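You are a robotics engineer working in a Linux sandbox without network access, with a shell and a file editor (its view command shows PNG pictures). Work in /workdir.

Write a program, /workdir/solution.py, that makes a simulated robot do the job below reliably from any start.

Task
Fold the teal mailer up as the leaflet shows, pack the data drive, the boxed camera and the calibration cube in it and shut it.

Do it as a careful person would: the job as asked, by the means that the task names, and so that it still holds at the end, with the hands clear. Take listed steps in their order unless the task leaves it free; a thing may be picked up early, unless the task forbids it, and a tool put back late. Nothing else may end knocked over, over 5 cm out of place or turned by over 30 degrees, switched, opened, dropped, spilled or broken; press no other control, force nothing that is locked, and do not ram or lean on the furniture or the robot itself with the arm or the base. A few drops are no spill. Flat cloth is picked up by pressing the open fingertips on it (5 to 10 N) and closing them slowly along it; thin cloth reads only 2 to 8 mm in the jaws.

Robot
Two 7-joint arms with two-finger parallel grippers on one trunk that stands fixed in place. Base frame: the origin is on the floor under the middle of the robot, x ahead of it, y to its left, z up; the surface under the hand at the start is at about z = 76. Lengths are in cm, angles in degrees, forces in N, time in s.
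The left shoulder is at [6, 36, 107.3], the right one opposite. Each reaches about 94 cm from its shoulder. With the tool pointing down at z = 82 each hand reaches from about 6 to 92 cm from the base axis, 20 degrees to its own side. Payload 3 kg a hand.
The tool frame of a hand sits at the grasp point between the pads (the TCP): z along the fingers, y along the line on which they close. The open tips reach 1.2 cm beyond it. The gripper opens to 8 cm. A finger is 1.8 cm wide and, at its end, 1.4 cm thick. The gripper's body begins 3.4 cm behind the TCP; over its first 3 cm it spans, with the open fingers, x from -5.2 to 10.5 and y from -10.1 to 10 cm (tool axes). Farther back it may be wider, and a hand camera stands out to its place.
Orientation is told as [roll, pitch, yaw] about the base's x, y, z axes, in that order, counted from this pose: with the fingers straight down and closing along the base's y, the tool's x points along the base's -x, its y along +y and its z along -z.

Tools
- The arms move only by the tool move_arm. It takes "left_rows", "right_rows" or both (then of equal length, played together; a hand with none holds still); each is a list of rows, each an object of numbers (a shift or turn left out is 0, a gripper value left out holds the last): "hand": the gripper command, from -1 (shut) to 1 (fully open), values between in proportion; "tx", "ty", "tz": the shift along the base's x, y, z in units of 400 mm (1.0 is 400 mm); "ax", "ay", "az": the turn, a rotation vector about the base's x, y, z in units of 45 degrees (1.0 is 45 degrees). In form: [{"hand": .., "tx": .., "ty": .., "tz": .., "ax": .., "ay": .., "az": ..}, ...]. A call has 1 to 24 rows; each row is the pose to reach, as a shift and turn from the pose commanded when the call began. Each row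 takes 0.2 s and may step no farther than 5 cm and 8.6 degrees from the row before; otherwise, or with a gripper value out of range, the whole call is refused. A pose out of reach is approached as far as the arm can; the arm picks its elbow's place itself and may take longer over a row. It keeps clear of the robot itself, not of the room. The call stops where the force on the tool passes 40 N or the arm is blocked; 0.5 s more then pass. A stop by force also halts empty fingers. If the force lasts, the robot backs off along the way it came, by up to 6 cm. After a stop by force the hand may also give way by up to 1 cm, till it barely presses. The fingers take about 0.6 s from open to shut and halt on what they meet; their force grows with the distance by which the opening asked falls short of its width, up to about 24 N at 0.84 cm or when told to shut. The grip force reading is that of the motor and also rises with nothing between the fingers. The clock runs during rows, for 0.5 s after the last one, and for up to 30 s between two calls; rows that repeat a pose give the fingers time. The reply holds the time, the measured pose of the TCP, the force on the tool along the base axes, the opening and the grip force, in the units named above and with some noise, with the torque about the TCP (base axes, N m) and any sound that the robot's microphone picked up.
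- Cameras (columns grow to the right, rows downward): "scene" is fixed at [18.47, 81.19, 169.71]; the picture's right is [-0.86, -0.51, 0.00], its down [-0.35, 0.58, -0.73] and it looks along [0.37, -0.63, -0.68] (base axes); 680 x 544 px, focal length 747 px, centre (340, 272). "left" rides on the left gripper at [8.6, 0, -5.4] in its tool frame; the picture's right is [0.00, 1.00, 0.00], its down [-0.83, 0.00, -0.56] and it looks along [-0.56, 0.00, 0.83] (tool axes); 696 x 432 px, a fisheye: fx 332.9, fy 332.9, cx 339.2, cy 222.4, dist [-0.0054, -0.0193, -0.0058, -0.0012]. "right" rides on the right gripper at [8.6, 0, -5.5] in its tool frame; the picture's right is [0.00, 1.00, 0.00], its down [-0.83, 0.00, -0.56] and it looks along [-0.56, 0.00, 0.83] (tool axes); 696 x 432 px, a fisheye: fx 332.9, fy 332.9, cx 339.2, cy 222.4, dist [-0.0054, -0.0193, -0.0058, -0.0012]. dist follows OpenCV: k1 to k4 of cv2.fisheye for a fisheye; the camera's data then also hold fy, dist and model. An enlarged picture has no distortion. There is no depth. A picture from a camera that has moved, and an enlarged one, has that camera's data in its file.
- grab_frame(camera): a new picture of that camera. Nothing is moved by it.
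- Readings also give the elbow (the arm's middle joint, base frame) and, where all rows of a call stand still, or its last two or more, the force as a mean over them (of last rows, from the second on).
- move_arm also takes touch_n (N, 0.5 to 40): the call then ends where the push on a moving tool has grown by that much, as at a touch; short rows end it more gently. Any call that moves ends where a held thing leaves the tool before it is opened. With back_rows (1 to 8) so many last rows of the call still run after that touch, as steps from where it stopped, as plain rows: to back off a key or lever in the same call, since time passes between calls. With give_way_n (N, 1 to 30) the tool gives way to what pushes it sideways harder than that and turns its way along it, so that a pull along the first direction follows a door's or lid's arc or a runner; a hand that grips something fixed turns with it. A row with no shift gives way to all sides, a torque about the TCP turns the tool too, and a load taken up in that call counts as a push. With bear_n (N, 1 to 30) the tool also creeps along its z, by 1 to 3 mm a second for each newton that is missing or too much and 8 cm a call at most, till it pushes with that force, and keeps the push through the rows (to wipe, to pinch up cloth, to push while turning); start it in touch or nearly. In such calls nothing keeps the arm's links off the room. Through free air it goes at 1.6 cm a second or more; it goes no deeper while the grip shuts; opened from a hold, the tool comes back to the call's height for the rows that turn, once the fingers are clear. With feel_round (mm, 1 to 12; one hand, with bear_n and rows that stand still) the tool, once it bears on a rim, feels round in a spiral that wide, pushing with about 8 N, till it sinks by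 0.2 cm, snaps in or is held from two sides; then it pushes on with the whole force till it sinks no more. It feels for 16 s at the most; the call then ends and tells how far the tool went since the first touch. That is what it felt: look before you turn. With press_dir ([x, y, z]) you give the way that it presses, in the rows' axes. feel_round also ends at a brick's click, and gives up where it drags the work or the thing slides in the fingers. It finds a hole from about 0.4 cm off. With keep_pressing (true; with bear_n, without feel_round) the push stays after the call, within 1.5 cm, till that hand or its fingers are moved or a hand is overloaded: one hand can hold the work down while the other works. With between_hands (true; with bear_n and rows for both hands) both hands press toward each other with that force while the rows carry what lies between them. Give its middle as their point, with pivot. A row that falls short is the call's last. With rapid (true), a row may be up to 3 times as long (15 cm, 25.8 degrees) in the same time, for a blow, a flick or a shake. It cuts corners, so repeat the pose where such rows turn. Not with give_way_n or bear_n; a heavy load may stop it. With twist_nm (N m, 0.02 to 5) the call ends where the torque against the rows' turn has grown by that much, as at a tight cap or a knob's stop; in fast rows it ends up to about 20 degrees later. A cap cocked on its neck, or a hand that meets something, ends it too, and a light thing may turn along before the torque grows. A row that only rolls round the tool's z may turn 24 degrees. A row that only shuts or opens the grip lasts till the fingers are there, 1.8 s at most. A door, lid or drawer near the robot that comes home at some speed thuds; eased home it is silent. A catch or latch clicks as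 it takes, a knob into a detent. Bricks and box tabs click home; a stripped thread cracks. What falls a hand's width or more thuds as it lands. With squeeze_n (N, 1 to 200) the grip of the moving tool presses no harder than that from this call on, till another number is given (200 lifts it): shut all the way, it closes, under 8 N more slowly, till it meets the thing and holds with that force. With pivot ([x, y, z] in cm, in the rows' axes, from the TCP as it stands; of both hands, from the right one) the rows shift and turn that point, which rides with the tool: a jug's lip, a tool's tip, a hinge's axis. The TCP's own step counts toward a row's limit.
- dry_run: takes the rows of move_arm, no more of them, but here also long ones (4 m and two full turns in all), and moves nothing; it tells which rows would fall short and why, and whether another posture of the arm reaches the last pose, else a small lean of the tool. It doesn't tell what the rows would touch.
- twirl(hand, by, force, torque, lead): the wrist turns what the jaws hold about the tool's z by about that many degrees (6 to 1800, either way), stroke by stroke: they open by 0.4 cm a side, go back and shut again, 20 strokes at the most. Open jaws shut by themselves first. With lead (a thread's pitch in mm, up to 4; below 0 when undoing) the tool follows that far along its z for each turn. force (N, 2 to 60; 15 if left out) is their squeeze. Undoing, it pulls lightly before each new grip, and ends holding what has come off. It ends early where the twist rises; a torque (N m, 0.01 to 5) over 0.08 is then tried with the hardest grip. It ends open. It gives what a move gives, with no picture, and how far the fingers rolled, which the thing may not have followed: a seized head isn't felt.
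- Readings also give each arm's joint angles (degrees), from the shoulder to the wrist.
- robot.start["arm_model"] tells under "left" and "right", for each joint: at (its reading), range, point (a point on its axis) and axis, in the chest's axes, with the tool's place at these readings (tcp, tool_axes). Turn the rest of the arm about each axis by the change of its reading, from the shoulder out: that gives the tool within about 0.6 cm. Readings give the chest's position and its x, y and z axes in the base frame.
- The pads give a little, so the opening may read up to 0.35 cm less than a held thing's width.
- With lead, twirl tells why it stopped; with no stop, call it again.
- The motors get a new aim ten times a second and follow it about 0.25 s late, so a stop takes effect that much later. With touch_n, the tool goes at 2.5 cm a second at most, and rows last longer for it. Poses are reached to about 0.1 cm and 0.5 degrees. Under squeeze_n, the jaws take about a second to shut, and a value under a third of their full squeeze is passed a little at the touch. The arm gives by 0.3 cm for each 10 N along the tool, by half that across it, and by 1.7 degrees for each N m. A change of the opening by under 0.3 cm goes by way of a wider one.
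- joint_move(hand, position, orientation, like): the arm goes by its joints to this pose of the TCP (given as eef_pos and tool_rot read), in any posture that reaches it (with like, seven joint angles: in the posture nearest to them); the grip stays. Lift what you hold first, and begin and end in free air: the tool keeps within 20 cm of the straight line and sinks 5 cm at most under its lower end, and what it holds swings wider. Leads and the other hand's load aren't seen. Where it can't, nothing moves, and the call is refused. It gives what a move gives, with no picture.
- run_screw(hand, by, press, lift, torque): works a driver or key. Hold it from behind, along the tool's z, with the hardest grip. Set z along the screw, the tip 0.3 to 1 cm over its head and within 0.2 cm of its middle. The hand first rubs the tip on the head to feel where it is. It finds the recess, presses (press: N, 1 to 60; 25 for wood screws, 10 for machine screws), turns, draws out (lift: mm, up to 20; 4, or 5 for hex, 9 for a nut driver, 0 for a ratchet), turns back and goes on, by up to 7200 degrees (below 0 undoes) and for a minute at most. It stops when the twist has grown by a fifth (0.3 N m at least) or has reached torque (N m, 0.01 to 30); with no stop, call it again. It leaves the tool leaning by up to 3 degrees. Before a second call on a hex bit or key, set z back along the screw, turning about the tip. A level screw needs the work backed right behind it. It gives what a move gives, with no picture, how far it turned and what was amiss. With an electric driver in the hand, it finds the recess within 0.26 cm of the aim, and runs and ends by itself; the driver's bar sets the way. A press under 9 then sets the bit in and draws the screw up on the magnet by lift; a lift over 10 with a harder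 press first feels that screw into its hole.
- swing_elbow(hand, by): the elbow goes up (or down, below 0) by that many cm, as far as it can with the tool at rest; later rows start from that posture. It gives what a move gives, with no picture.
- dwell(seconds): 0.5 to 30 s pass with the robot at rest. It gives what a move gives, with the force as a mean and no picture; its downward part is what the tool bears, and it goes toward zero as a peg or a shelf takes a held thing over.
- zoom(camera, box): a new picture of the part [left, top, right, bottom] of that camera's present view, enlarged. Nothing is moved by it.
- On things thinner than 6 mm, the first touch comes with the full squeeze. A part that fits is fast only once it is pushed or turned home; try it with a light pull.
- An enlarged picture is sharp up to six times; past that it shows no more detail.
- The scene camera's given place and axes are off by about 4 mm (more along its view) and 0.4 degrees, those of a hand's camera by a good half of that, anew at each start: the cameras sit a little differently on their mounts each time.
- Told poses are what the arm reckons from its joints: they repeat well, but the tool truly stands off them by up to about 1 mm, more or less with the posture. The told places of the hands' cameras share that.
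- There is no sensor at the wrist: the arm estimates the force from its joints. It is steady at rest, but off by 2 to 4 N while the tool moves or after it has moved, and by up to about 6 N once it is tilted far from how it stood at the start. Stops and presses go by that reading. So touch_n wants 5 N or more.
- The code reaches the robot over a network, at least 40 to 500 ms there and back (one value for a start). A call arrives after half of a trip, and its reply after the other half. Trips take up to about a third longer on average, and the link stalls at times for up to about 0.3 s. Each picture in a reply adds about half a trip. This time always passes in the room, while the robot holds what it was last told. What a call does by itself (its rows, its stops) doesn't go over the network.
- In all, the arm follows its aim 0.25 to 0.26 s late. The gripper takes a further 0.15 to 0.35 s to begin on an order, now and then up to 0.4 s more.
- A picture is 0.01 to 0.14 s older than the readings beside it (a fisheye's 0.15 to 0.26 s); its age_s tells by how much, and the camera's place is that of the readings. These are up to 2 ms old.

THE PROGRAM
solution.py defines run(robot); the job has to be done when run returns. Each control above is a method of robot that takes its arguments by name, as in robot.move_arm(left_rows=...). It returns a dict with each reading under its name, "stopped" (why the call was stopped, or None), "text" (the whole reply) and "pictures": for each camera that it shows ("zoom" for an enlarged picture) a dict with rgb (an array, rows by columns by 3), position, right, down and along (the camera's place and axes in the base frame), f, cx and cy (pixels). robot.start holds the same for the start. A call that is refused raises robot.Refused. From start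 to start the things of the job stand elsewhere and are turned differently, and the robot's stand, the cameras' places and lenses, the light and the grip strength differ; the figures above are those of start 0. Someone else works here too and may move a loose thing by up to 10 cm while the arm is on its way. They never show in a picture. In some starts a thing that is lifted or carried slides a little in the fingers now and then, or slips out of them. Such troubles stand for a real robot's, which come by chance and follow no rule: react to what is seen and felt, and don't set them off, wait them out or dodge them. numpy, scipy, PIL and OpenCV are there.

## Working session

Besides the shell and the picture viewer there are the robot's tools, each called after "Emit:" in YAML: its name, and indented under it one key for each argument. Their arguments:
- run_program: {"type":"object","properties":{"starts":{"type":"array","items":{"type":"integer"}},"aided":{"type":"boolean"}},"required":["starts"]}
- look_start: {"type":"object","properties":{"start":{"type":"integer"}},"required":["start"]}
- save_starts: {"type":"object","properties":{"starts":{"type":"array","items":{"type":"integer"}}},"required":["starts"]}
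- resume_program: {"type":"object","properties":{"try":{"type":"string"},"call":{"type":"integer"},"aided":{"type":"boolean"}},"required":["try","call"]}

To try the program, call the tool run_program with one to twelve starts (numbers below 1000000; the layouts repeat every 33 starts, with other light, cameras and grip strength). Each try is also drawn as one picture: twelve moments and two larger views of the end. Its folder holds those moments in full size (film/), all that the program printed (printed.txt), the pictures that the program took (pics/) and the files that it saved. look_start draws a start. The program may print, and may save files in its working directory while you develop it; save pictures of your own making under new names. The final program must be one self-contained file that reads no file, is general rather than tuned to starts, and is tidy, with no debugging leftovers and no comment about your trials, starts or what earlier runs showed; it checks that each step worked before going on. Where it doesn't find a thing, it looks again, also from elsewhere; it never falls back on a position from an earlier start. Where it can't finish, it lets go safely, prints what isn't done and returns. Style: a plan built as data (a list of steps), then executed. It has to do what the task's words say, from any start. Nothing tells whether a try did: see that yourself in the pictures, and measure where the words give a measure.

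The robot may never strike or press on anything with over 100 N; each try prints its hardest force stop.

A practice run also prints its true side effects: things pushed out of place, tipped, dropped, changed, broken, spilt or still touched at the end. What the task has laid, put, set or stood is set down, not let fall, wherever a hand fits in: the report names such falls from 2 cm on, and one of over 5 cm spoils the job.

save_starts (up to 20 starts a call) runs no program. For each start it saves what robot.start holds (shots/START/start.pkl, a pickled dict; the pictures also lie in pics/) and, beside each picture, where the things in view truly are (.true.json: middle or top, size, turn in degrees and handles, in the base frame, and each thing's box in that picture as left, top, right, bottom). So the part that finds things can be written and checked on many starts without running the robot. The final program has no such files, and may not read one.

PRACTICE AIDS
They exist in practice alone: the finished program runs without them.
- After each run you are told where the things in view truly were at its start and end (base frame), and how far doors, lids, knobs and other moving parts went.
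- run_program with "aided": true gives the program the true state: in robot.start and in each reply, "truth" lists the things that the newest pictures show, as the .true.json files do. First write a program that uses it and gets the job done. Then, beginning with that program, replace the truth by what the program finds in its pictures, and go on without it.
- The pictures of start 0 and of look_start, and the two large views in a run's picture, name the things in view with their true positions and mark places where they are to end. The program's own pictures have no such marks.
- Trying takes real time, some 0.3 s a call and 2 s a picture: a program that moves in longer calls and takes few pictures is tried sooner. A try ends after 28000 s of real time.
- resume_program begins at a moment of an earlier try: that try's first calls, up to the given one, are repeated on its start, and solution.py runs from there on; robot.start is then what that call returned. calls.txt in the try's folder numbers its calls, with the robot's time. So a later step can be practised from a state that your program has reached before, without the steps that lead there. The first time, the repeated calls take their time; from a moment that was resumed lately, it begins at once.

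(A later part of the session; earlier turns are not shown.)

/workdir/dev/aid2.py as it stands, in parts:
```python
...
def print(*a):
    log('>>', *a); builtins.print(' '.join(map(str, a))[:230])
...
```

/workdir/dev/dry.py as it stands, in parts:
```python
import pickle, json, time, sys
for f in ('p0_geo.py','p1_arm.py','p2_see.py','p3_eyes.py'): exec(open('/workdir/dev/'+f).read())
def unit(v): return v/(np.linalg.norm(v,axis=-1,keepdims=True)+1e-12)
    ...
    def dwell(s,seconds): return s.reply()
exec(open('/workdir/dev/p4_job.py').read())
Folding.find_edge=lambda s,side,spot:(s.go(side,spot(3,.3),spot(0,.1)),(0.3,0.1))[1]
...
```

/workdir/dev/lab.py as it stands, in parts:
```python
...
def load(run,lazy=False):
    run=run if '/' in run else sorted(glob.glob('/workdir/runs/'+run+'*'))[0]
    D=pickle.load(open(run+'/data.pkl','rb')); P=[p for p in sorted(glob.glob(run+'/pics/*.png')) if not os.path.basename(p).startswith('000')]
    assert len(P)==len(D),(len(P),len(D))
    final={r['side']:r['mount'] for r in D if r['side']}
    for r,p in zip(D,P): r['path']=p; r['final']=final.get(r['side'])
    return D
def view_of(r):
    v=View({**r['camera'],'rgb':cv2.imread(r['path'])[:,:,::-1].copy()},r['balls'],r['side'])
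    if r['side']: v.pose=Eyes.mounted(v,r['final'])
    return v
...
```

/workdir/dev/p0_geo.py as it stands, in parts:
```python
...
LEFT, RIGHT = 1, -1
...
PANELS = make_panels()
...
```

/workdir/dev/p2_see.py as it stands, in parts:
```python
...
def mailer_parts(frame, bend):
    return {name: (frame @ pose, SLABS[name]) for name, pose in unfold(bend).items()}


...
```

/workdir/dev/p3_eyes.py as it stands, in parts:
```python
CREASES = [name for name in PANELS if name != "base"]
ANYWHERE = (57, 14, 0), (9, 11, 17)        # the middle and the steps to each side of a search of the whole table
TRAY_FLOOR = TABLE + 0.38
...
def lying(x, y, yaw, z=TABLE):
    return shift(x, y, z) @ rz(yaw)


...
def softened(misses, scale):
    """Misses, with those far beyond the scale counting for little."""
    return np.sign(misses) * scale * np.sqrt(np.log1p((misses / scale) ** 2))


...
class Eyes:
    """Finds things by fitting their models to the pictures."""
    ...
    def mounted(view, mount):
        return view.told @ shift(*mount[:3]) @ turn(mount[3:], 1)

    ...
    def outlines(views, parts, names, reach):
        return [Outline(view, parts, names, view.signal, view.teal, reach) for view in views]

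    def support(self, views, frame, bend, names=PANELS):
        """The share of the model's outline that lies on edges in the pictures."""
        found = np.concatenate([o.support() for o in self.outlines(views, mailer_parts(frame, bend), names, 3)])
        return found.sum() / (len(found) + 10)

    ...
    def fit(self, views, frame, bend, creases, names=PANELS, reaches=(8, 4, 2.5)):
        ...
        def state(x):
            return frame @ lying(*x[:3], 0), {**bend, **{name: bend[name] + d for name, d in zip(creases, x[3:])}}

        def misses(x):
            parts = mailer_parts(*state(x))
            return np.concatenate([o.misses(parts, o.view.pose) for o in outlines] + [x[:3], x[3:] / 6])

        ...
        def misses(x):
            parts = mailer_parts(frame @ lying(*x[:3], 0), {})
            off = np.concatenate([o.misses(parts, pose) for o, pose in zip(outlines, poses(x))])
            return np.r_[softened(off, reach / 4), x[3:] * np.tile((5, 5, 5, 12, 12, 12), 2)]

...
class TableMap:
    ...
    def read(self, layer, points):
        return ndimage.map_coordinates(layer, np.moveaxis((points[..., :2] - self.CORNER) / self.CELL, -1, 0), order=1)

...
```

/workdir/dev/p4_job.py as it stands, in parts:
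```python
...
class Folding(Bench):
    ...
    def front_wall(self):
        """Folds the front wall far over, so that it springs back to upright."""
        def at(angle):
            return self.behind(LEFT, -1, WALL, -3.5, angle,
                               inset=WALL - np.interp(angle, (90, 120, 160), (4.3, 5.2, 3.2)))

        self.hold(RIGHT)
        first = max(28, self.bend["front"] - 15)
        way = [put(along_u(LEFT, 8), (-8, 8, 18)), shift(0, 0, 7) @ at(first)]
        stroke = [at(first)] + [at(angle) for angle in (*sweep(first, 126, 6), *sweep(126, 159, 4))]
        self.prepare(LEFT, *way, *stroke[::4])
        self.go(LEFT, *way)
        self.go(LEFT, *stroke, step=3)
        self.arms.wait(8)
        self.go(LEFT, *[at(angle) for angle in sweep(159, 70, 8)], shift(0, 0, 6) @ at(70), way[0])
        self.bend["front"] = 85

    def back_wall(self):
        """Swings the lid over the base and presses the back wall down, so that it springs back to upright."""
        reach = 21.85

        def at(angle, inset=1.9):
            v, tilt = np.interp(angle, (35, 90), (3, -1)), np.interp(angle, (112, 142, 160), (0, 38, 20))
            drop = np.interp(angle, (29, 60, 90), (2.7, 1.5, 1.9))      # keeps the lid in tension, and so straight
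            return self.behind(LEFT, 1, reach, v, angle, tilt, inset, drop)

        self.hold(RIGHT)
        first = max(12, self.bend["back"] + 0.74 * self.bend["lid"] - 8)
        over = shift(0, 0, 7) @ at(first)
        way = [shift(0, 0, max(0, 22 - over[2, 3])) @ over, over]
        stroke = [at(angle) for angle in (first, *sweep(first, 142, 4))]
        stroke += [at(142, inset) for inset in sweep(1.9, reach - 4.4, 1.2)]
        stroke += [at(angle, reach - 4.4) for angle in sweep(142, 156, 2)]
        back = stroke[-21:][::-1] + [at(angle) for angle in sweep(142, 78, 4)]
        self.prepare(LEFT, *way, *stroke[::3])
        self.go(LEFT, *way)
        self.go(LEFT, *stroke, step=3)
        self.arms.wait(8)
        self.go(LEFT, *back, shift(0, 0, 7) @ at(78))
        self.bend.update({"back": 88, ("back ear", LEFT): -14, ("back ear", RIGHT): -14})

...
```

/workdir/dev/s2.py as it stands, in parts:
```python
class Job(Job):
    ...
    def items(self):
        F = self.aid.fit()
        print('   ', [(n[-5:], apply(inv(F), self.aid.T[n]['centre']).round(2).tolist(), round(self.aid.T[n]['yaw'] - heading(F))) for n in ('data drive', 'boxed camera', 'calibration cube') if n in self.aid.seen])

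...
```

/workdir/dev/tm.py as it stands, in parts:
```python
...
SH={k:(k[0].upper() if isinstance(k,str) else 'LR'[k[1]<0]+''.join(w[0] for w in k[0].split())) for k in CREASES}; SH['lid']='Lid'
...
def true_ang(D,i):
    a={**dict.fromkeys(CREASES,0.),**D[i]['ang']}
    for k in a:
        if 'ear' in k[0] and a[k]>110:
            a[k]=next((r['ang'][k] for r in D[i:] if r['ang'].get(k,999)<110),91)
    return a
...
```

View /tmp/m.png

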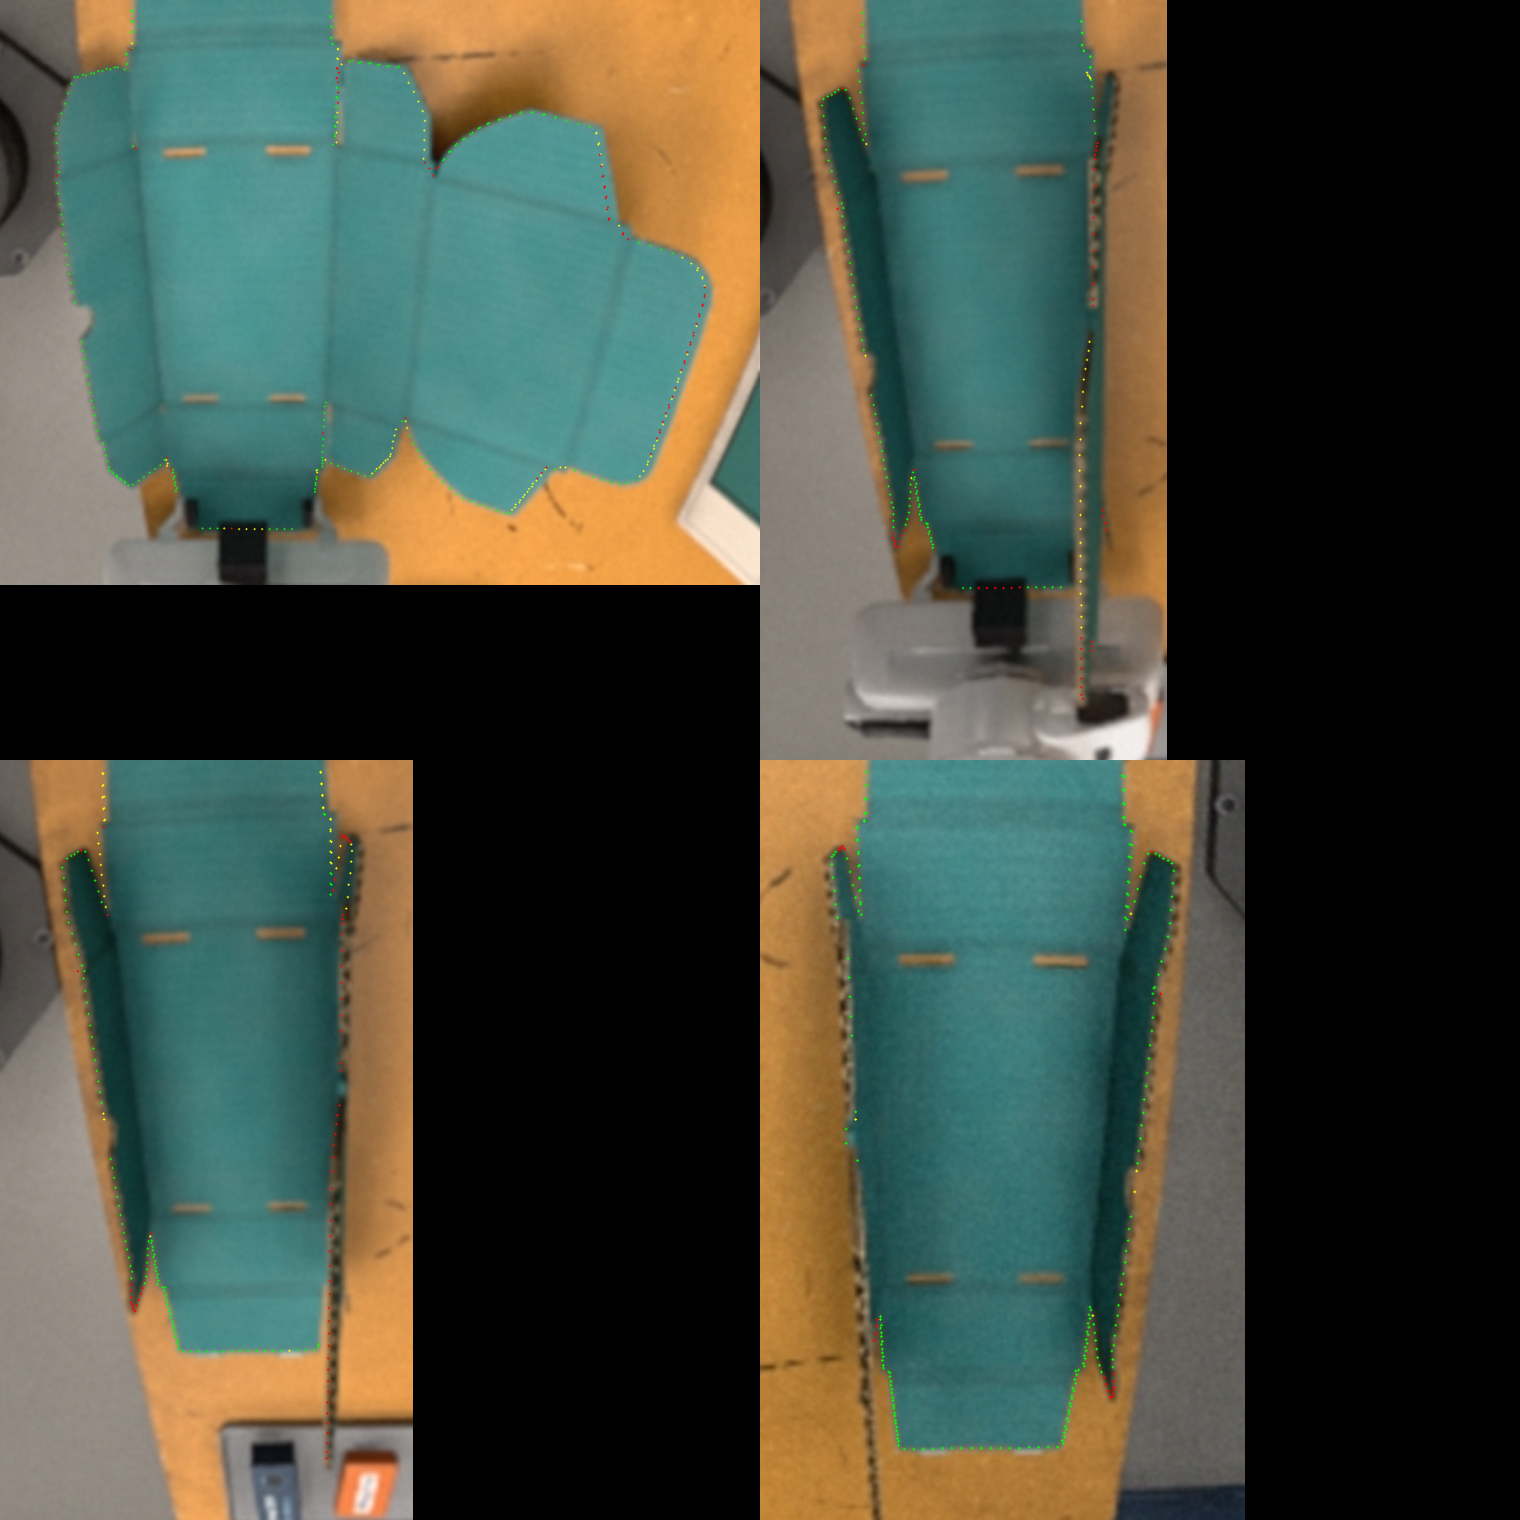

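```bash
cd /workdir/dev; grep -n "=====\|----" ../runs/066_start49/log.txt | cut -c1-200 | head -24; awk '/break the creases/,/stand the back/' ../runs/066_start49/log.txt | tail -22 | cut -c1-190; python - <<'E'
exec(open('/workdir/dev/lab.py').read())
for run in sorted(glob.glob('/workdir/runs/06[56]*')):
    D=load(run); print(run[-11:],{r['side']:r['final'] for r in D if r['side']}, D[0]['camera']['f'], D[1]['camera']['f'])
E
```

```text
1:===== find the blank
9:---- True at [59.58  7.44] -7.6 err 0.06,0.08,-0.0 true  || est  []
10:===== break the creases of the front and back walls
53:---- True at [53.06  9.04] -0.5 err 0.43,0.10,0.2 true F=52 B=29 || est F=46 B=32 Lid=-3 Lo=8 []
54:===== stand the front wall up
61:---- True at [53.75  9.11] -2.1 err 0.46,0.17,-0.1 true F=87 B=28 Lfe?-10 Rfe=-10 || est F=84 B=33 Lid=-5 Lo=10 []
62:===== stand the back wall up
71:---- True at [53.37  9.14] -1.1 err 0.12,0.10,-0.1 true F=86 B=87 Lid=8 Lfe?-10 Rfe=-10 Rbe=-9 || est F=85 B=97 Lid=-10 Lbe=-14 Rbe=-14 []
72:===== fold the right back ear in
93:---- True at [53.35  9.09] -1.0 err -0.01,-0.02,-0.1 true F=84 B=75 Lid=8 Lfe=-10 Lbe=-9 Rfe?-10 Rbe?153 || est F=84 B=74 Lid=9 Lbe=-14 Rbe=89 []
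94:===== fold the right front ear in
102:---- True at [53.45  9.09] -1.0 err 0.00,0.02,0.1 true F=82 B=75 Lid=7 Lfe=-10 Lbe=-9 Rfe?159 Rbe?90 || est F=82 B=74 Lid=9 Lbe=-14 Rfe=92 Rbe=89 []
103:===== fold the left back ear in
119:---- True at [53.45  9.11] -1.0 err 0.15,0.10,0.1 true F=84 B=74 Lid=6 Lfe?-10 Lbe?160 Rfe=93 Rbe=90 || est F=83 B=73 Lid=7 Lbe=93 Rfe=92 Rbe=89 []
120:===== fold the left front ear in
127:---- True at [53.54  9.11] -1.3 err 0.15,0.07,0.1 true F=83 B=74 Lid=6 Lfe?159 Lbe?94 Rfe=93 Rbe=90 || est F=83 B=73 Lid=7 Lfe=92 Lbe=93 Rfe=92 Rbe=89 []
128:===== bring the back wall upright
131:---- True at [53.54  9.11] -1.3 err 0.13,0.08,0.0 true F=83 B=87 Lid=8 Lfe?159 Lbe?94 Rfe=93 Rbe=90 || est F=83 B=90 Lid=3 Lfe=92 Lbe=93 Rfe=92 Rbe=89 []
132:===== fold the left side wall over and lock it
163:---- True at [53.55  9.06] -1.6 err 0.19,-0.07,0.0 true F?88 B=86 Lid=7 Lfe?90 Lbe=90 Lo=90 Lt=81 Li=98 Rfe=93 Rbe=89 Ro?7 || est F=88 B=85 Lid=9 Lfe=90 Lbe=90 Lo=90 Lt=86 Li=94 Rfe=92 Rbe=89 Ro=8
164:===== fold the right side wall over and lock it
200:---- True at [53.6  9. ] -2.0 err 0.12,-0.02,-0.5 true F?88 B?86 Lid=7 Lfe?90 Lbe=90 Lo=90 Lt=81 Li=98 Rfe?90 Rbe=90 Ro?90 Rt=82 Ri=97 || est F=88 B=85 Lid=8 Lfe=90 Lbe=90 Lo=90 Lt=86 Li=94 Rfe=90
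201:===== set the box handy for packing
202:---- True at [53.6  9. ] -2.0 err 0.12,-0.02,-0.5 true F?88 B?86 Lid=7 Lfe?90 Lbe=90 Lo=90 Lt=81 Li=98 Rfe?90 Rbe=90 Ro?90 Rt=82 Ri=97 || est F=88 B=85 Lid=8 Lfe=90 Lbe=90 Lo=90 Lt=86 Li=94 Rfe=90
#46 95s drag L[-5.6 2.6 5 ] F[-0 -1 3] g0.26 q6:40 | F=90 B=30 | d-0.05,0.00,-0.2
#47 99s press joint R[-2 -27.2 23.2] F[-0 1 1] g8.01 q6:57 | F=89 B=30 | d-0.02,0.00,-0.0
#48 100s press R[ 0 -20.4 14.4] F[0 0 0] g8.01 q6:48 | F=89 B=30 | d-0.05,-0.00,-0.2
#49 101s press R[ 0 -20.4 14.4] F[1 1 -0] g8.01 q6:47 | F=90 B=30 | d-0.05,-0.00,-0.2
#51 103s press R[ 0 -18.4  2.4] F[-1 -0 1] g8.01 q6:38 | F=90 B=29 | d-0.05,-0.00,-0.2
#52 104s press R[ 0 -18.4  1.7] F[0 0 1] g8.01 q6:37 | F=89 B=29 | d-0.05,0.00,-0.2 STOP stopped in row 5 (right hand): the force on the tool changed by as much as was asked; the commanded p
#53 106s press R[ 0 -18.4  1.6] F[-4 -3 19] g8.01 q6:37 | F=89 B=29 | d-0.05,0.00,-0.2
#54 108s drag L[-5.6 2.5 5 ] F[1 -0 -0] g7.98 q6:40 R[ 0 -18.4  1.6] F[-3 -3 19] g8.01 q6:37 | F=52 B=29 | d0.03,0.05,-0.4
#55 109s drag L[-5.6 2.6 7 ] F[0 1 -1] g7.98 q6:41 R[ 0 -18.4  1.6] F[-3 -3 19] g8.01 q6:37 | F=52 B=29 | d0.03,0.05,-0.4
#56 110s drag L[-5.7 2.6 13 ] F[0 -1 -1] g7.98 q6:46 R[ 0 -18.4  1.6] F[-4 -4 21] g8.01 q6:37 | F=52 B=29 | d0.03,0.05,-0.4
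#57 113s drag L[-2 27.2 23.2] F[1 -0 0] g7.98 q6:71 R[ 0 -18.4  1.6] F[-4 -4 20] g8.01 q6:37 | F=52 B=29 | d0.06,0.04,-0.5
#58 116s look L[3.1 11.6 37.9] F[0 0 -0] g7.98 q6:80 R[ 0 -18.4  1.6] F[-3 -4 20] g8.01 q6:37 | F=52 B=29 | d0.06,0.04,-0.5
---- True at [53.06  9.04] -0.5 err 0.43,0.10,0.2 true F=52 B=29 || est F=46 B=32 Lid=-3 Lo=8 []
===== stand the front wall up
#60 120s front_wall L[-6.6 -3.4 9.3] F[0 1 1] g7.98 q6:44 R[-0.3 -18.5  1.6] F[-3 -4 22] g8.01 q6:37 | F=52 B=29 | d-0.44,-0.09,-0.2
#61 125s front_wall L[1.6 -3.4 4.2] F[-3 -1 9] g8.01 q6:45 R[-0.2 -18.3  1.6] F[1 2 19] g7.98 q6:37 | F=138 B=28 | d0.32,-0.03,-2.0
#62 127s front_wall L[1.4 -3.4 3.6] F[-3 0 21] g8.01 q6:46 R[-0.2 -18.3  1.6] F[1 2 19] g7.98 q6:37 | F=142 B=28 Lfe=-10 Rfe=-10 | d0.32,-0.03,-2.0
#63 136s front_wall dwell R[-0.2 -18.3  1.6] F[1 2 19] g8.01 q6:37 | F=147 B=28 Lfe=-25 Rfe=-25 | d0.30,-0.03,-2.0
#64 140s front_wall L[-8  8.2 19.2] F[1 0 -0] g7.98 q6:54 R[-0.2 -18.3  1.6] F[2 -1 20] g8.01 q6:37 | F=87 B=28 Lfe=-10 Rfe=-10 | d0.27,-0.03,-1.8
#65 142s look L[3 11.5 37.9] F[-1 -1 -1] g7.98 q6:80 R[-0.2 -18.3  1.6] F[2 0 20] g8.01 q6:37 | F=87 B=28 Lfe?-10 Rfe=-10 | d0.26,-0.02,-1.8
---- True at [53.75  9.11] -2.1 err 0.46,0.17,-0.1 true F=87 B=28 Lfe?-10 Rfe=-10 || est F=84 B=33 Lid=-5 Lo=10 []
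===== stand the back wall up
/065_start0 {1: array([ 0.01,  0.2 ,  0.06, -0.09, -0.01, -0.13]), -1: array([-0.02, -0.13,  0.29,  0.05, -0.03,  0.09])} 332.9 332.9
065_start11 {1: array([-0.03, -0.04,  0.05, -0.07, -0.02, -0.16]), -1: array([-0.1 ,  0.04,  0.32, -0.04, -0.07,  0.18])} 332.9 332.9
065_start13 {1: array([ 0.5 ,  0.06,  0.12,  0.01,  0.05, -0.02]), -1: array([ 0.27,  0.02, -0.25, -0.02,  0.04,  0.07])} 332.9 332.9
065_start14 {1: array([-0.05,  0.31, -0.38, -0.09, -0.05,  0.01]), -1: array([-0.06,  0.  , -0.01, -0.07,  0.06, -0.01])} 332.9 332.9
065_start16 {1: array([ 0.12, -0.11,  0.2 , -0.08,  0.02, -0.03]), -1: array([ 0.11, -0.11,  0.57,  0.07,  0.05,  0.07])} 332.9 332.9
065_start17 {1: array([ 0.12, -0.08,  0.03,  0.03,  0.02, -0.08]), -1: array([ 0.02, -0.05,  0.23, -0.1 ,  0.08,  0.16])} 332.9 332.9
065_start18 {1: array([-0.08, -0.06,  0.18,  0.  , -0.06,  0.04]), -1: array([-0.08, -0.1 ,  0.33, -0.01,  0.13,  0.02])} 332.9 332.9
065_start19 {1: array([ 0.07,  0.1 ,  0.  , -0.04,  0.05, -0.07]), -1: array([ 0.21,  0.02,  0.32, -0.07,  0.07,  0.12])} 332.9 332.9
/065_start3 {1: array([ 0.27,  0.09,  0.21,  0.04,  0.09, -0.05]), -1: array([ 0.21,  0.07,  0.3 ,  0.01,  0.1 , -0.22])} 332.9 332.9
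066_start34 {1: array([-0.22,  0.13, -0.58,  0.02, -0.04, -0.01]), -1: array([ 0.25, -0.12, -0.56,  0.06,  0.03,  0.  ])} 332.9 332.9
066_start36 {1: array([ 0.42, -0.08,  0.28, -0.05,  0.08,  0.01]), -1: array([ 0.05,  0.03, -0.36, -0.01, -0.05,  0.16])} 332.9 332.9
066_start39 {1: array([ 0.08, -0.15,  0.58, -0.01,  0.03, -0.16]), -1: array([-0.13, -0.16,  0.53,  0.02, -0.11,  0.09])} 332.9 332.9
066_start42 {1: array([-0.15,  0.25,  0.16, -0.1 , -0.01, -0.16]), -1: array([ 0.15,  0.08, -0.17, -0.07, -0.01,  0.19])} 332.9 332.9
066_start45 {1: array([ 0.11,  0.27, -0.09, -0.06, -0.03,  0.06]), -1: array([ 0.21,  0.36, -0.55, -0.16, -0.01, -0.04])} 332.9 332.9
066_start48 {1: array([-0.15, -0.23, -0.03,  0.06, -0.07, -0.03]), -1: array([-0.02,  0.07, -0.14, -0.11,  0.05,  0.01])} 332.9 332.9
066_start49 {1: array([ 0.24,  0.32,  0.08, -0.08, -0.  ,  0.13]), -1: array([-0.03, -0.12,  0.42,  0.06,  0.06, -0.11])} 332.9 332.9
066_start52 {1: array([-0.09,  0.18,  0.24, -0.09, -0.18,  0.04]), -1: array([-0.17,  0.29, -0.46, -0.06,  0.04, -0.18])} 332.9 332.9
```

```bash
cd /workdir/dev; cat > /tmp/v50.py <<'E'
exec(open('/workdir/dev/tm.py').read().split("if __name__")[0])
D=load(sys.argv[1]); side=int(sys.argv[2])
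for i,r in enumerate(D[:32]):
    if r['side']!=side or r['by'][1] not in('look',) and r['by'][0] not in ('survey',) and i>8: continue
    v=view_of(r); T=true_ang(D,i); parts=mailer_parts(r['frame'],T); x=np.array(r['final'])
    s0=Eyes.outlines([v],parts,PANELS,3)[0].support().mean()
    for reach in (6,4,3):
        v.pose=Eyes.mounted(v,x); o=Eyes.outlines([v],parts,PANELS,reach)[0]
        x=optimize.least_squares(lambda x:np.r_[softened(o.misses(parts,Eyes.mounted(v,x)),1),(x-r['final'])*[1,1,1,2,2,2]],x).x
    v.pose=Eyes.mounted(v,x); o=Eyes.outlines([v],parts,PANELS,3)[0]
    print(i,r['by'],round(s0,2),round(o.support().mean(),2),x-r['final'],{SH[k]:round(a,1) for k,a in T.items() if abs(a)>.5},r['camera'].get('age_s'))
E
python /tmp/v50.py 066_start49 1
```

```text
0 ['carry_out', 'survey'] 0.8 0.9 [-0.23 -0.16  0.01 -0.09  0.07 -0.04] {} 0.208
3 ['carry_out', 'survey'] 0.86 0.95 [-0.26 -0.2  -0.05 -0.1   0.15 -0.09] {} 0.216
5 ['carry_out', 'survey'] 0.88 0.92 [-0.12 -0.06  0.08 -0.24  0.14 -0.06] {} 0.198
9 ['carry_out', 'look'] 0.58 0.9 [-0.15 -0.13  0.39  0.01 -0.14  0.08] {'F': 51.5, 'B': 29.2} 0.221
10 ['carry_out', 'look'] 0.5 0.87 [-0.21 -0.21  0.4  -0.08 -0.01 -0.13] {'F': 87.0, 'B': 28.3, 'Lfe': -10.5, 'Rfe': -10.5} 0.219
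11 ['carry_out', 'look'] 0.6 0.74 [-0.21  0.03  0.21  0.11  0.1   0.05] {'F': 85.6, 'B': 86.6, 'Lid': 7.9, 'T': 1.2, 'Lfe': -10.5, 'Rfe': -10.5, 'Rbe': -9.0} 0.213
12 ['hold', 'look'] 0.54 0.76 [-0.32 -0.08  0.23  0.07  0.25 -0.11] {'F': 85.6, 'B': 86.6, 'Lid': 7.9, 'T': 1.2, 'Lfe': -10.5, 'Lbe': -9.0, 'Rfe': -10.5, 'Rbe': -9.0} 0.22
15 ['hold', 'look'] 0.65 0.88 [-0.27  0.05  0.27  0.15  0.21 -0.19] {'F': 85.6, 'B': 86.6, 'Lid': 7.9, 'T': 1.2, 'Lfe': -10.5, 'Lbe': -9.0, 'Rfe': -10.5, 'Rbe': -9.0} 0.219
18 ['hold', 'look'] 0.49 0.75 [-0.26 -0.03  0.22  0.06  0.19 -0.26] {'F': 85.6, 'B': 86.6, 'Lid': 7.9, 'T': 1.2, 'Lfe': -10.5, 'Lbe': -9.0, 'Rfe': -10.5, 'Rbe': -9.0} 0.19
23 ['hold', 'look'] 0.46 0.89 [-0.4  -0.06  0.22  0.05  0.17  0.16] {'F': 82.2, 'B': 75.0, 'Lid': 7.4, 'T': 1.1, 'Lfe': -10.4, 'Lbe': -9.0, 'Rfe': 93.1, 'Rbe': 89.6} 0.212
26 ['carry_out', 'look'] 0.59 0.86 [-0.33  0.04  0.27  0.1   0.15  0.25] {'F': 83.5, 'B': 73.7, 'Lid': 6.5, 'T': 1.1, 'Lfe': -10.4, 'Lbe': 94.1, 'Lw': 1.1, 'Rfe': 93.1, 'Rbe': 89.6} 0.189
27 ['carry_out', 'look'] 0.56 0.83 [-0.35  0.04  0.28  0.1   0.15  0.27] {'F': 83.0, 'B': 73.7, 'Lid': 6.5, 'T': 1.0, 'Lfe': 93.2, 'Lbe': 94.1, 'Lw': 1.1, 'Rfe': 93.0, 'Rbe': 89.5} 0.215
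28 ['carry_out', 'look'] 0.62 0.68 [-0.11  0.19  0.19  0.2  -0.1   0.1 ] {'F': 83.0, 'B': 87.2, 'Lid': 7.9, 'T': 1.0, 'Lfe': 93.2, 'Lbe': 94.1, 'Lw': 1.1, 'Rfe': 93.0, 'Rbe': 89.5} 0.195
29 ['side_wall', 'look'] 0.58 0.73 [-0.21  0.23  0.17  0.24  0.08 -0.02] {'F': 83.0, 'B': 87.1, 'Lid': 7.9, 'T': 1.0, 'Lfe': 93.2, 'Lbe': 94.0, 'Lw': 1.0, 'Rfe': 93.0, 'Rbe': 89.5} 0.2
```

```bash
cd /workdir/dev; for r in ../runs/06[456]*; do echo -n "${r: -11} "; grep -A200 "===== stand the back wall up" $r/log.txt | grep -m1 -e "----" | sed 's/.*true//; s/\[\]//' ; done; for r in ../runs/06[56]*; do echo -n "${r: -11} "; grep -A400 "===== fold the right front" $r/log.txt | grep -m1 -e "----" | sed 's/.*true//; s/||.*//' ; done
```

```text
064_start10  F=86 B=87 Lfe?-11 Rfe=-11 Rbe=-12 || est F=85 B=88 Lbe=-14 Rbe=-14 
/064_start2  F=84 B=88 Lfe?-8 Rfe=-8 Rbe=-13 || est F=86 B=89 Lbe=-14 Rbe=-14 
/064_start3  F=84 B=82 Lid=12 Lfe?-7 Rfe=-7 Rbe=-10 || est F=85 B=89 Lbe=-14 Rbe=-14 
/064_start4  F=84 B=88 Rbe=-13 || est F=83 B=89 Lbe=-14 Rbe=-14 
/064_start5  F=84 B=88 Rbe=-13 || est F=84 B=89 Lbe=-14 Rbe=-14 
/064_start7  F=84 B=88 Rbe=-13 || est F=83 B=90 Lbe=-14 Rbe=-14 
/064_start8  F=84 B=88 Lfe?-7 Rfe=-7 Rbe=-13 || est F=84 B=89 Lbe=-14 Rbe=-14 
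/064_start9  F=84 B=87 Lid=3 Rbe=-11 || est F=85 B=90 Lbe=-14 Rbe=-14 
/065_start0  F=85 B=87 Lfe?-8 Rfe=-8 Rbe=-12 || est F=85 B=87 Lid=3 Lbe=-14 Rbe=-14 
065_start11  F=85 B=88 Lfe?-9 Rfe=-9 Rbe=-13 || est F=86 B=87 Lbe=-14 Rbe=-14 
065_start13  F=84 B=88 Lfe?-7 Rfe=-7 Rbe=-13 || est F=85 B=87 Lid=3 Lbe=-14 Rbe=-14 
065_start14  F=83 B=88 Lid=2 Rbe=-13 || est F=83 B=87 Lid=3 Lbe=-14 Rbe=-14 
065_start16  F=86 B=87 Lfe?-10 Rfe=-10 Rbe=-12 || est F=86 B=86 Lid=3 Lbe=-14 Lo=-2 Rbe=-14 
065_start17  F=83 B=88 Rbe=-13 || est F=83 B=87 Lbe=-14 Rbe=-14 
065_start18  F=84 B=87 Lfe?-5 Rfe=-5 Rbe=-13 || est F=84 B=87 Lid=2 Lbe=-14 Rbe=-14 
065_start19  F=84 B=88 Lfe?-5 Rfe=-5 Rbe=-13 || est F=84 B=87 Lbe=-14 Rbe=-14 
/065_start3  F=84 B=88 Lfe?-4 Rfe=-4 Rbe=-14 || est F=84 B=88 Lbe=-14 Rbe=-14 
066_start34  F=83 B=88 Rbe=-14 || est F=83 B=87 Lid=3 Lbe=-14 Rbe=-14 
066_start36  F=84 B=88 Lfe?-7 Rfe=-7 Rbe=-13 || est F=85 B=87 Lbe=-14 Rbe=-14 
066_start39  F=84 B=88 Lfe?-7 Rfe=-7 Rbe=-13 || est F=84 B=88 Lid=2 Lbe=-14 Rbe=-14 
066_start42  F=84 B=87 Lfe?-6 Rfe=-6 Rbe=-12 || est F=85 B=87 Lid=3 Lbe=-14 Rbe=-14 
066_start45  F=84 B=84 Lid=15 Lfe?-4 Rfe=-4 Rbe=-10 || est F=85 B=84 Lid=16 Lbe=-14 Rbe=-14 Ro=-6 
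066_start48  F=84 B=88 Lfe?-4 Rfe=-4 Rbe=-13 || est F=84 B=87 Lid=2 Lbe=-14 Rbe=-14 
066_start49  F=86 B=87 Lid=8 Lfe?-10 Rfe=-10 Rbe=-9 || est F=85 B=97 Lid=-10 Lbe=-14 Rbe=-14 
066_start52  F=85 B=88 Lfe?-8 Rfe=-8 Rbe=-13 || est F=85 B=87 Lbe=-14 Rbe=-14 
/065_start0  F=82 B=76 Lfe=-8 Lbe=-12 Rfe?159 Rbe?91 
065_start11  F=81 B=76 Lfe=-9 Lbe=-13 Rfe?161 Rbe?89 
065_start13  F=81 B=78 Lfe=-6 Lbe=-13 Rfe?160 Rbe?88 
065_start14  F=80 B=77 Lbe=-13 Rfe?160 Rbe?91 
065_start16  F=82 B=76 Lfe=-10 Lbe=-12 Rfe?160 Rbe?90 
065_start17  F=78 B=77 Lbe=-13 Rfe?162 Rbe?90 
065_start18  F=80 B=76 Lfe=-5 Lbe=-13 Rfe?158 Rbe?90 
065_start19  F=80 B=78 Lfe=-4 Lbe=-13 Rfe?160 Rbe?89 
/065_start3  F=80 B=78 Lfe=-4 Lbe=-14 Rfe?161 Rbe?90 
066_start34  F=79 B=76 Lbe=-14 Rfe?158 Rbe?88 
066_start36  F=81 B=77 Lfe=-7 Lbe=-13 Rfe?160 Rbe?90 
066_start39  F=82 B=76 Lfe=-7 Lbe=-13 Rfe?158 Rbe?89 
066_start42  F=80 B=76 Lfe=-6 Lbe=-12 Rfe?162 Rbe?90 
066_start45  F=81 B=77 Lid=15 Lfe=-4 Lbe=-10 Rfe?160 Rbe?90 
066_start48  F=80 B=77 Lfe=-4 Lbe=-13 Rfe?159 Rbe?90 
066_start49  F=82 B=75 Lid=7 Lfe=-10 Lbe=-9 Rfe?159 Rbe?90 
066_start52  F=81 B=77 Lfe=-8 Lbe=-13 Rfe?161 Rbe?89 
```

```bash
cd /workdir/dev; export OMP_NUM_THREADS=1; python - <<'E'
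s=open('p3_eyes.py').read()
a='''            return frame @ lying(*x[:3], 0), {**bend, **{name: bend[name] + d for name, d in zip(creases, x[3:])}}
'''
b='''            changed = {name: max(bend[name] + d, LEAST.get(name, -90)) for name, d in zip(creases, x[3:])}
            return frame @ lying(*x[:3], 0), {**bend, **changed}
'''
assert a in s; s=s.replace(a,b)
s=s.replace('''ANYWHERE = (57''','''LEAST = dict.fromkeys(("lid", ("outer", LEFT), ("outer", RIGHT)), -1)      # creases that are never bent backward
ANYWHERE = (57''')
open('p3_eyes.py','w').write(s)
s=open('p4_job.py').read()
s=s.replace('''        self.bend["front"] = 85
''','''        self.bend.update({"front": 85, ("front ear", LEFT): -6, ("front ear", RIGHT): -6})
''').replace('''("back ear", LEFT): -14, ("back ear", RIGHT): -14''','''("back ear", LEFT): -12, ("back ear", RIGHT): -12''')
open('p4_job.py','w').write(s)
s=open('tm.py').read()
if 'LEAST' not in s:
  s=s.replace("    rng=np","    B={k:(-12 if B[k]==-14 else -6 if B[k]==0 and k[0]=='front ear' and B['front']>70 else B[k]) for k in B}\n    if B['lid']<-1 and B['back']>70: B['back']+=B['lid']*.7\n    B={k:max(B[k],LEAST.get(k,-90)+.5) for k in B}\n    rng=np")
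open('tm.py','w').write(s)
E
time python tm.py plain bad 066_start49 066_start45 064_start3
```

```text
start49 [9] break the creases of t d0.40,0.09,0.3 F52-4.6 B29+1.8 Lid-0-0.7 sup0.78 1.3s <<<
start49 [10] stand the front wall u d0.41,0.15,-0.1 F87-2.6 B28+2.2 Lid-0-0.7 Lo0+9.0 sup0.73 1.2s <<<
start49 [11] stand the back wall up d0.11,0.12,-0.0 F86-0.5 B87+4.5 Lid8-8.9 Lbe0-12.1 sup0.60 5.5s <<<
start49 [12, 13, 14] fold the right back ea d0.04,-0.04,-0.3 F86-0.3 B87+1.7 Lid8-2.6 sup0.71 2.6s <<<
start49 [28] bring the back wall up d0.13,0.08,0.0 F83-0.1 B87+2.5 Lid8-4.4 sup0.69 5.5s <<<
start49 [29, 30] fold the left side wal d0.10,0.00,-0.2 F83-0.0 B87+5.4 Lid8-8.2 sup0.76 6.3s <<<
start49 [51, 52] pack the boxed camera  d0.17,-0.02,-0.6 F88-0.4 B86-1.8 Lid7+2.8 sup0.67 9.1s <<<
start49 [59, 60] pack the calibration c d0.14,-0.00,-0.5 F88-0.3 B86-1.8 Lid7+2.7 sup0.71 1.8s <<<
start45 [14] stand the back wall up d0.02,-0.12,-0.1 F84+0.6 B84+1.1 Lid15-8.8 Lbe0-12.2 sup0.65 4.5s <<<
start45 [35, 36, 37] fold the left side wal d-0.02,0.00,-0.1 F85+0.9 B81+2.1 Lid14-3.0 Lo0+0.9 sup0.77 3.1s <<<
start45 [38, 39] fold the left side wal d-0.03,0.03,-0.0 F85+0.9 B81+6.7 Lid14+2.8 Lo0+0.2 sup0.54 11.3s <<<
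_start3 [17] stand the back wall up d0.20,0.06,-0.2 F84+0.6 B82+2.0 Lid12-2.8 Lbe0-12.3 sup0.78 0.9s <<<
12 of 57
real	1m14.401s
user	2m21.133s
sys	0m4.285s
```

```bash
cd /workdir/dev; for r in ../runs/06[56]*; do echo -n "${r: -11} "; grep "gripped" $r/log.txt | awk '{printf "%s %s %s%s%s%s | ", $2,$3,$4,$5,$6,$7}'; echo; done | cut -c1-220; cat th.py | head -30
```

```text
/065_start0 True 0.97 [-0.10.15-0.] | True 0.97 [-0.030.13-0.] | True 0.92 [0.040.090.] | True 0.89 [0.0.10.] | 
065_start11 True 0.96 [-0.020.03-0.] | True 0.85 [-0.030.02-0.] | True 0.85 [-0.060.020.] | 
065_start13 True 0.97 [0.030.110.] | True 0.8 [-0.060.11-0.] | True 0.91 [-0.010.13-0.] | 
065_start14 True 0.99 [0.1-0.11-0. | True 0.99 [0.07-0.13-0. | True 0.82 [0.1-0.130. | True 0.85 [0.14-0.060. | 
065_start16 True 0.97 [0.01-0.110. | True 0.68 [-0.-0.490.] | True 0.87 [0.04-0.03-0. | True 0.86 [0.06-0.01-0. | True 0.85 [0.090.01-0. | True 0.85 [0.040.0.] | 
065_start17 True 0.98 [0.03-0.08-0. | True 0.9 [0.02-0.05-0. | True 0.92 [0.10.090.] | 
065_start18 True 0.98 [-0.02-0.030.] | True 0.83 [-0.01-0.180.] | True 0.9 [-0.11-0.080.] | 
065_start19 True 0.97 [-0.090.17-0.] | True 0.88 [-0.060.19-0.] | True 0.9 [0.010.270.] | 
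/065_start3 True 0.95 [-0.120.22-0.] | True 0.89 [-0.160.18-0.] | True 0.91 [-0.160.14-0.] | True 0.88 [-0.130.140.] | 
066_start34 True 0.95 [-0.030.190.] | True 0.7 [-0.30.25-0.] | True 0.88 [0.060.220.] | True 0.82 [-0.020.17-0.] | 
066_start36 True 0.97 [-0.06-0.080.] | True 0.85 [-0.1-0.-0.] | True 0.92 [-0.1-0.040.] | 
066_start39 True 0.96 [0.07-0.08-0. | False 0.36 [-0.270.40.] | True 0.63 [-0.310.59-0.] | True 0.88 [0.02-0.070. | 
066_start42 True 0.96 [-0.060.02-0.] | True 0.88 [-0.050.05-0.] | True 0.8 [-0.110.08-0.] | 
066_start45 
066_start48 True 0.99 [0.090.070.] | True 0.92 [0.060.040.] | True 0.93 [0.05-0.150. | 
066_start49 True 0.97 [0.06-0.13-0. | True 0.71 [0.04-0.49-0. | True 0.87 [0.01-0.120. | 
066_start52 True 0.98 [-0.05-0.150.] | True 0.91 [0.06-0.10. | True 0.92 [0.11-0.030. | 
exec(open('/workdir/dev/lab.py').read())
E=Eyes(None,None)
for run in sorted(sum([glob.glob('/workdir/runs/'+a+'*') for a in sys.argv[1:]],[])):
    out=run[-7:]; F={}
    for r in load(run):
        if 'held' in r:
            v=view_of(r); name,pose,spin=r['held']; it=[x for x in(DRIVE,CAMERA,CUBE) if x.name==name][0]; t=r['things'][name]; tc=apply(inv(pose),t['centre'])
            if name not in F: E.gripped(v,it,pose@rz(-spin)); out+=f" |{name[-4]} g{E.score:.2f} {np.linalg.norm(E.off):.2f}"; F[name]=E.learn(v,it,pose),tc; continue
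            t0=time.time(); p=E.held(v,F[name][0],pose)
            if p is None: out+=f' LOST{E.score:.2f}'; continue
            d=apply(inv(pose)@p,(0,0,it.size[2]/2))-(0,0,it.size[2]/2); dt=tc-F[name][1]; out+=f" h{E.score:.2f} {d[0]:.2f},{d[2]:.2f} ({dt[0]:.2f},{dt[2]:.2f}) p{rotvec(np.eye(4),inv(pose)@p)[1]:.1f}/{t.get('tilt')}"
    print(out,round(time.time()-t0,1) if '|' in out else '')
```

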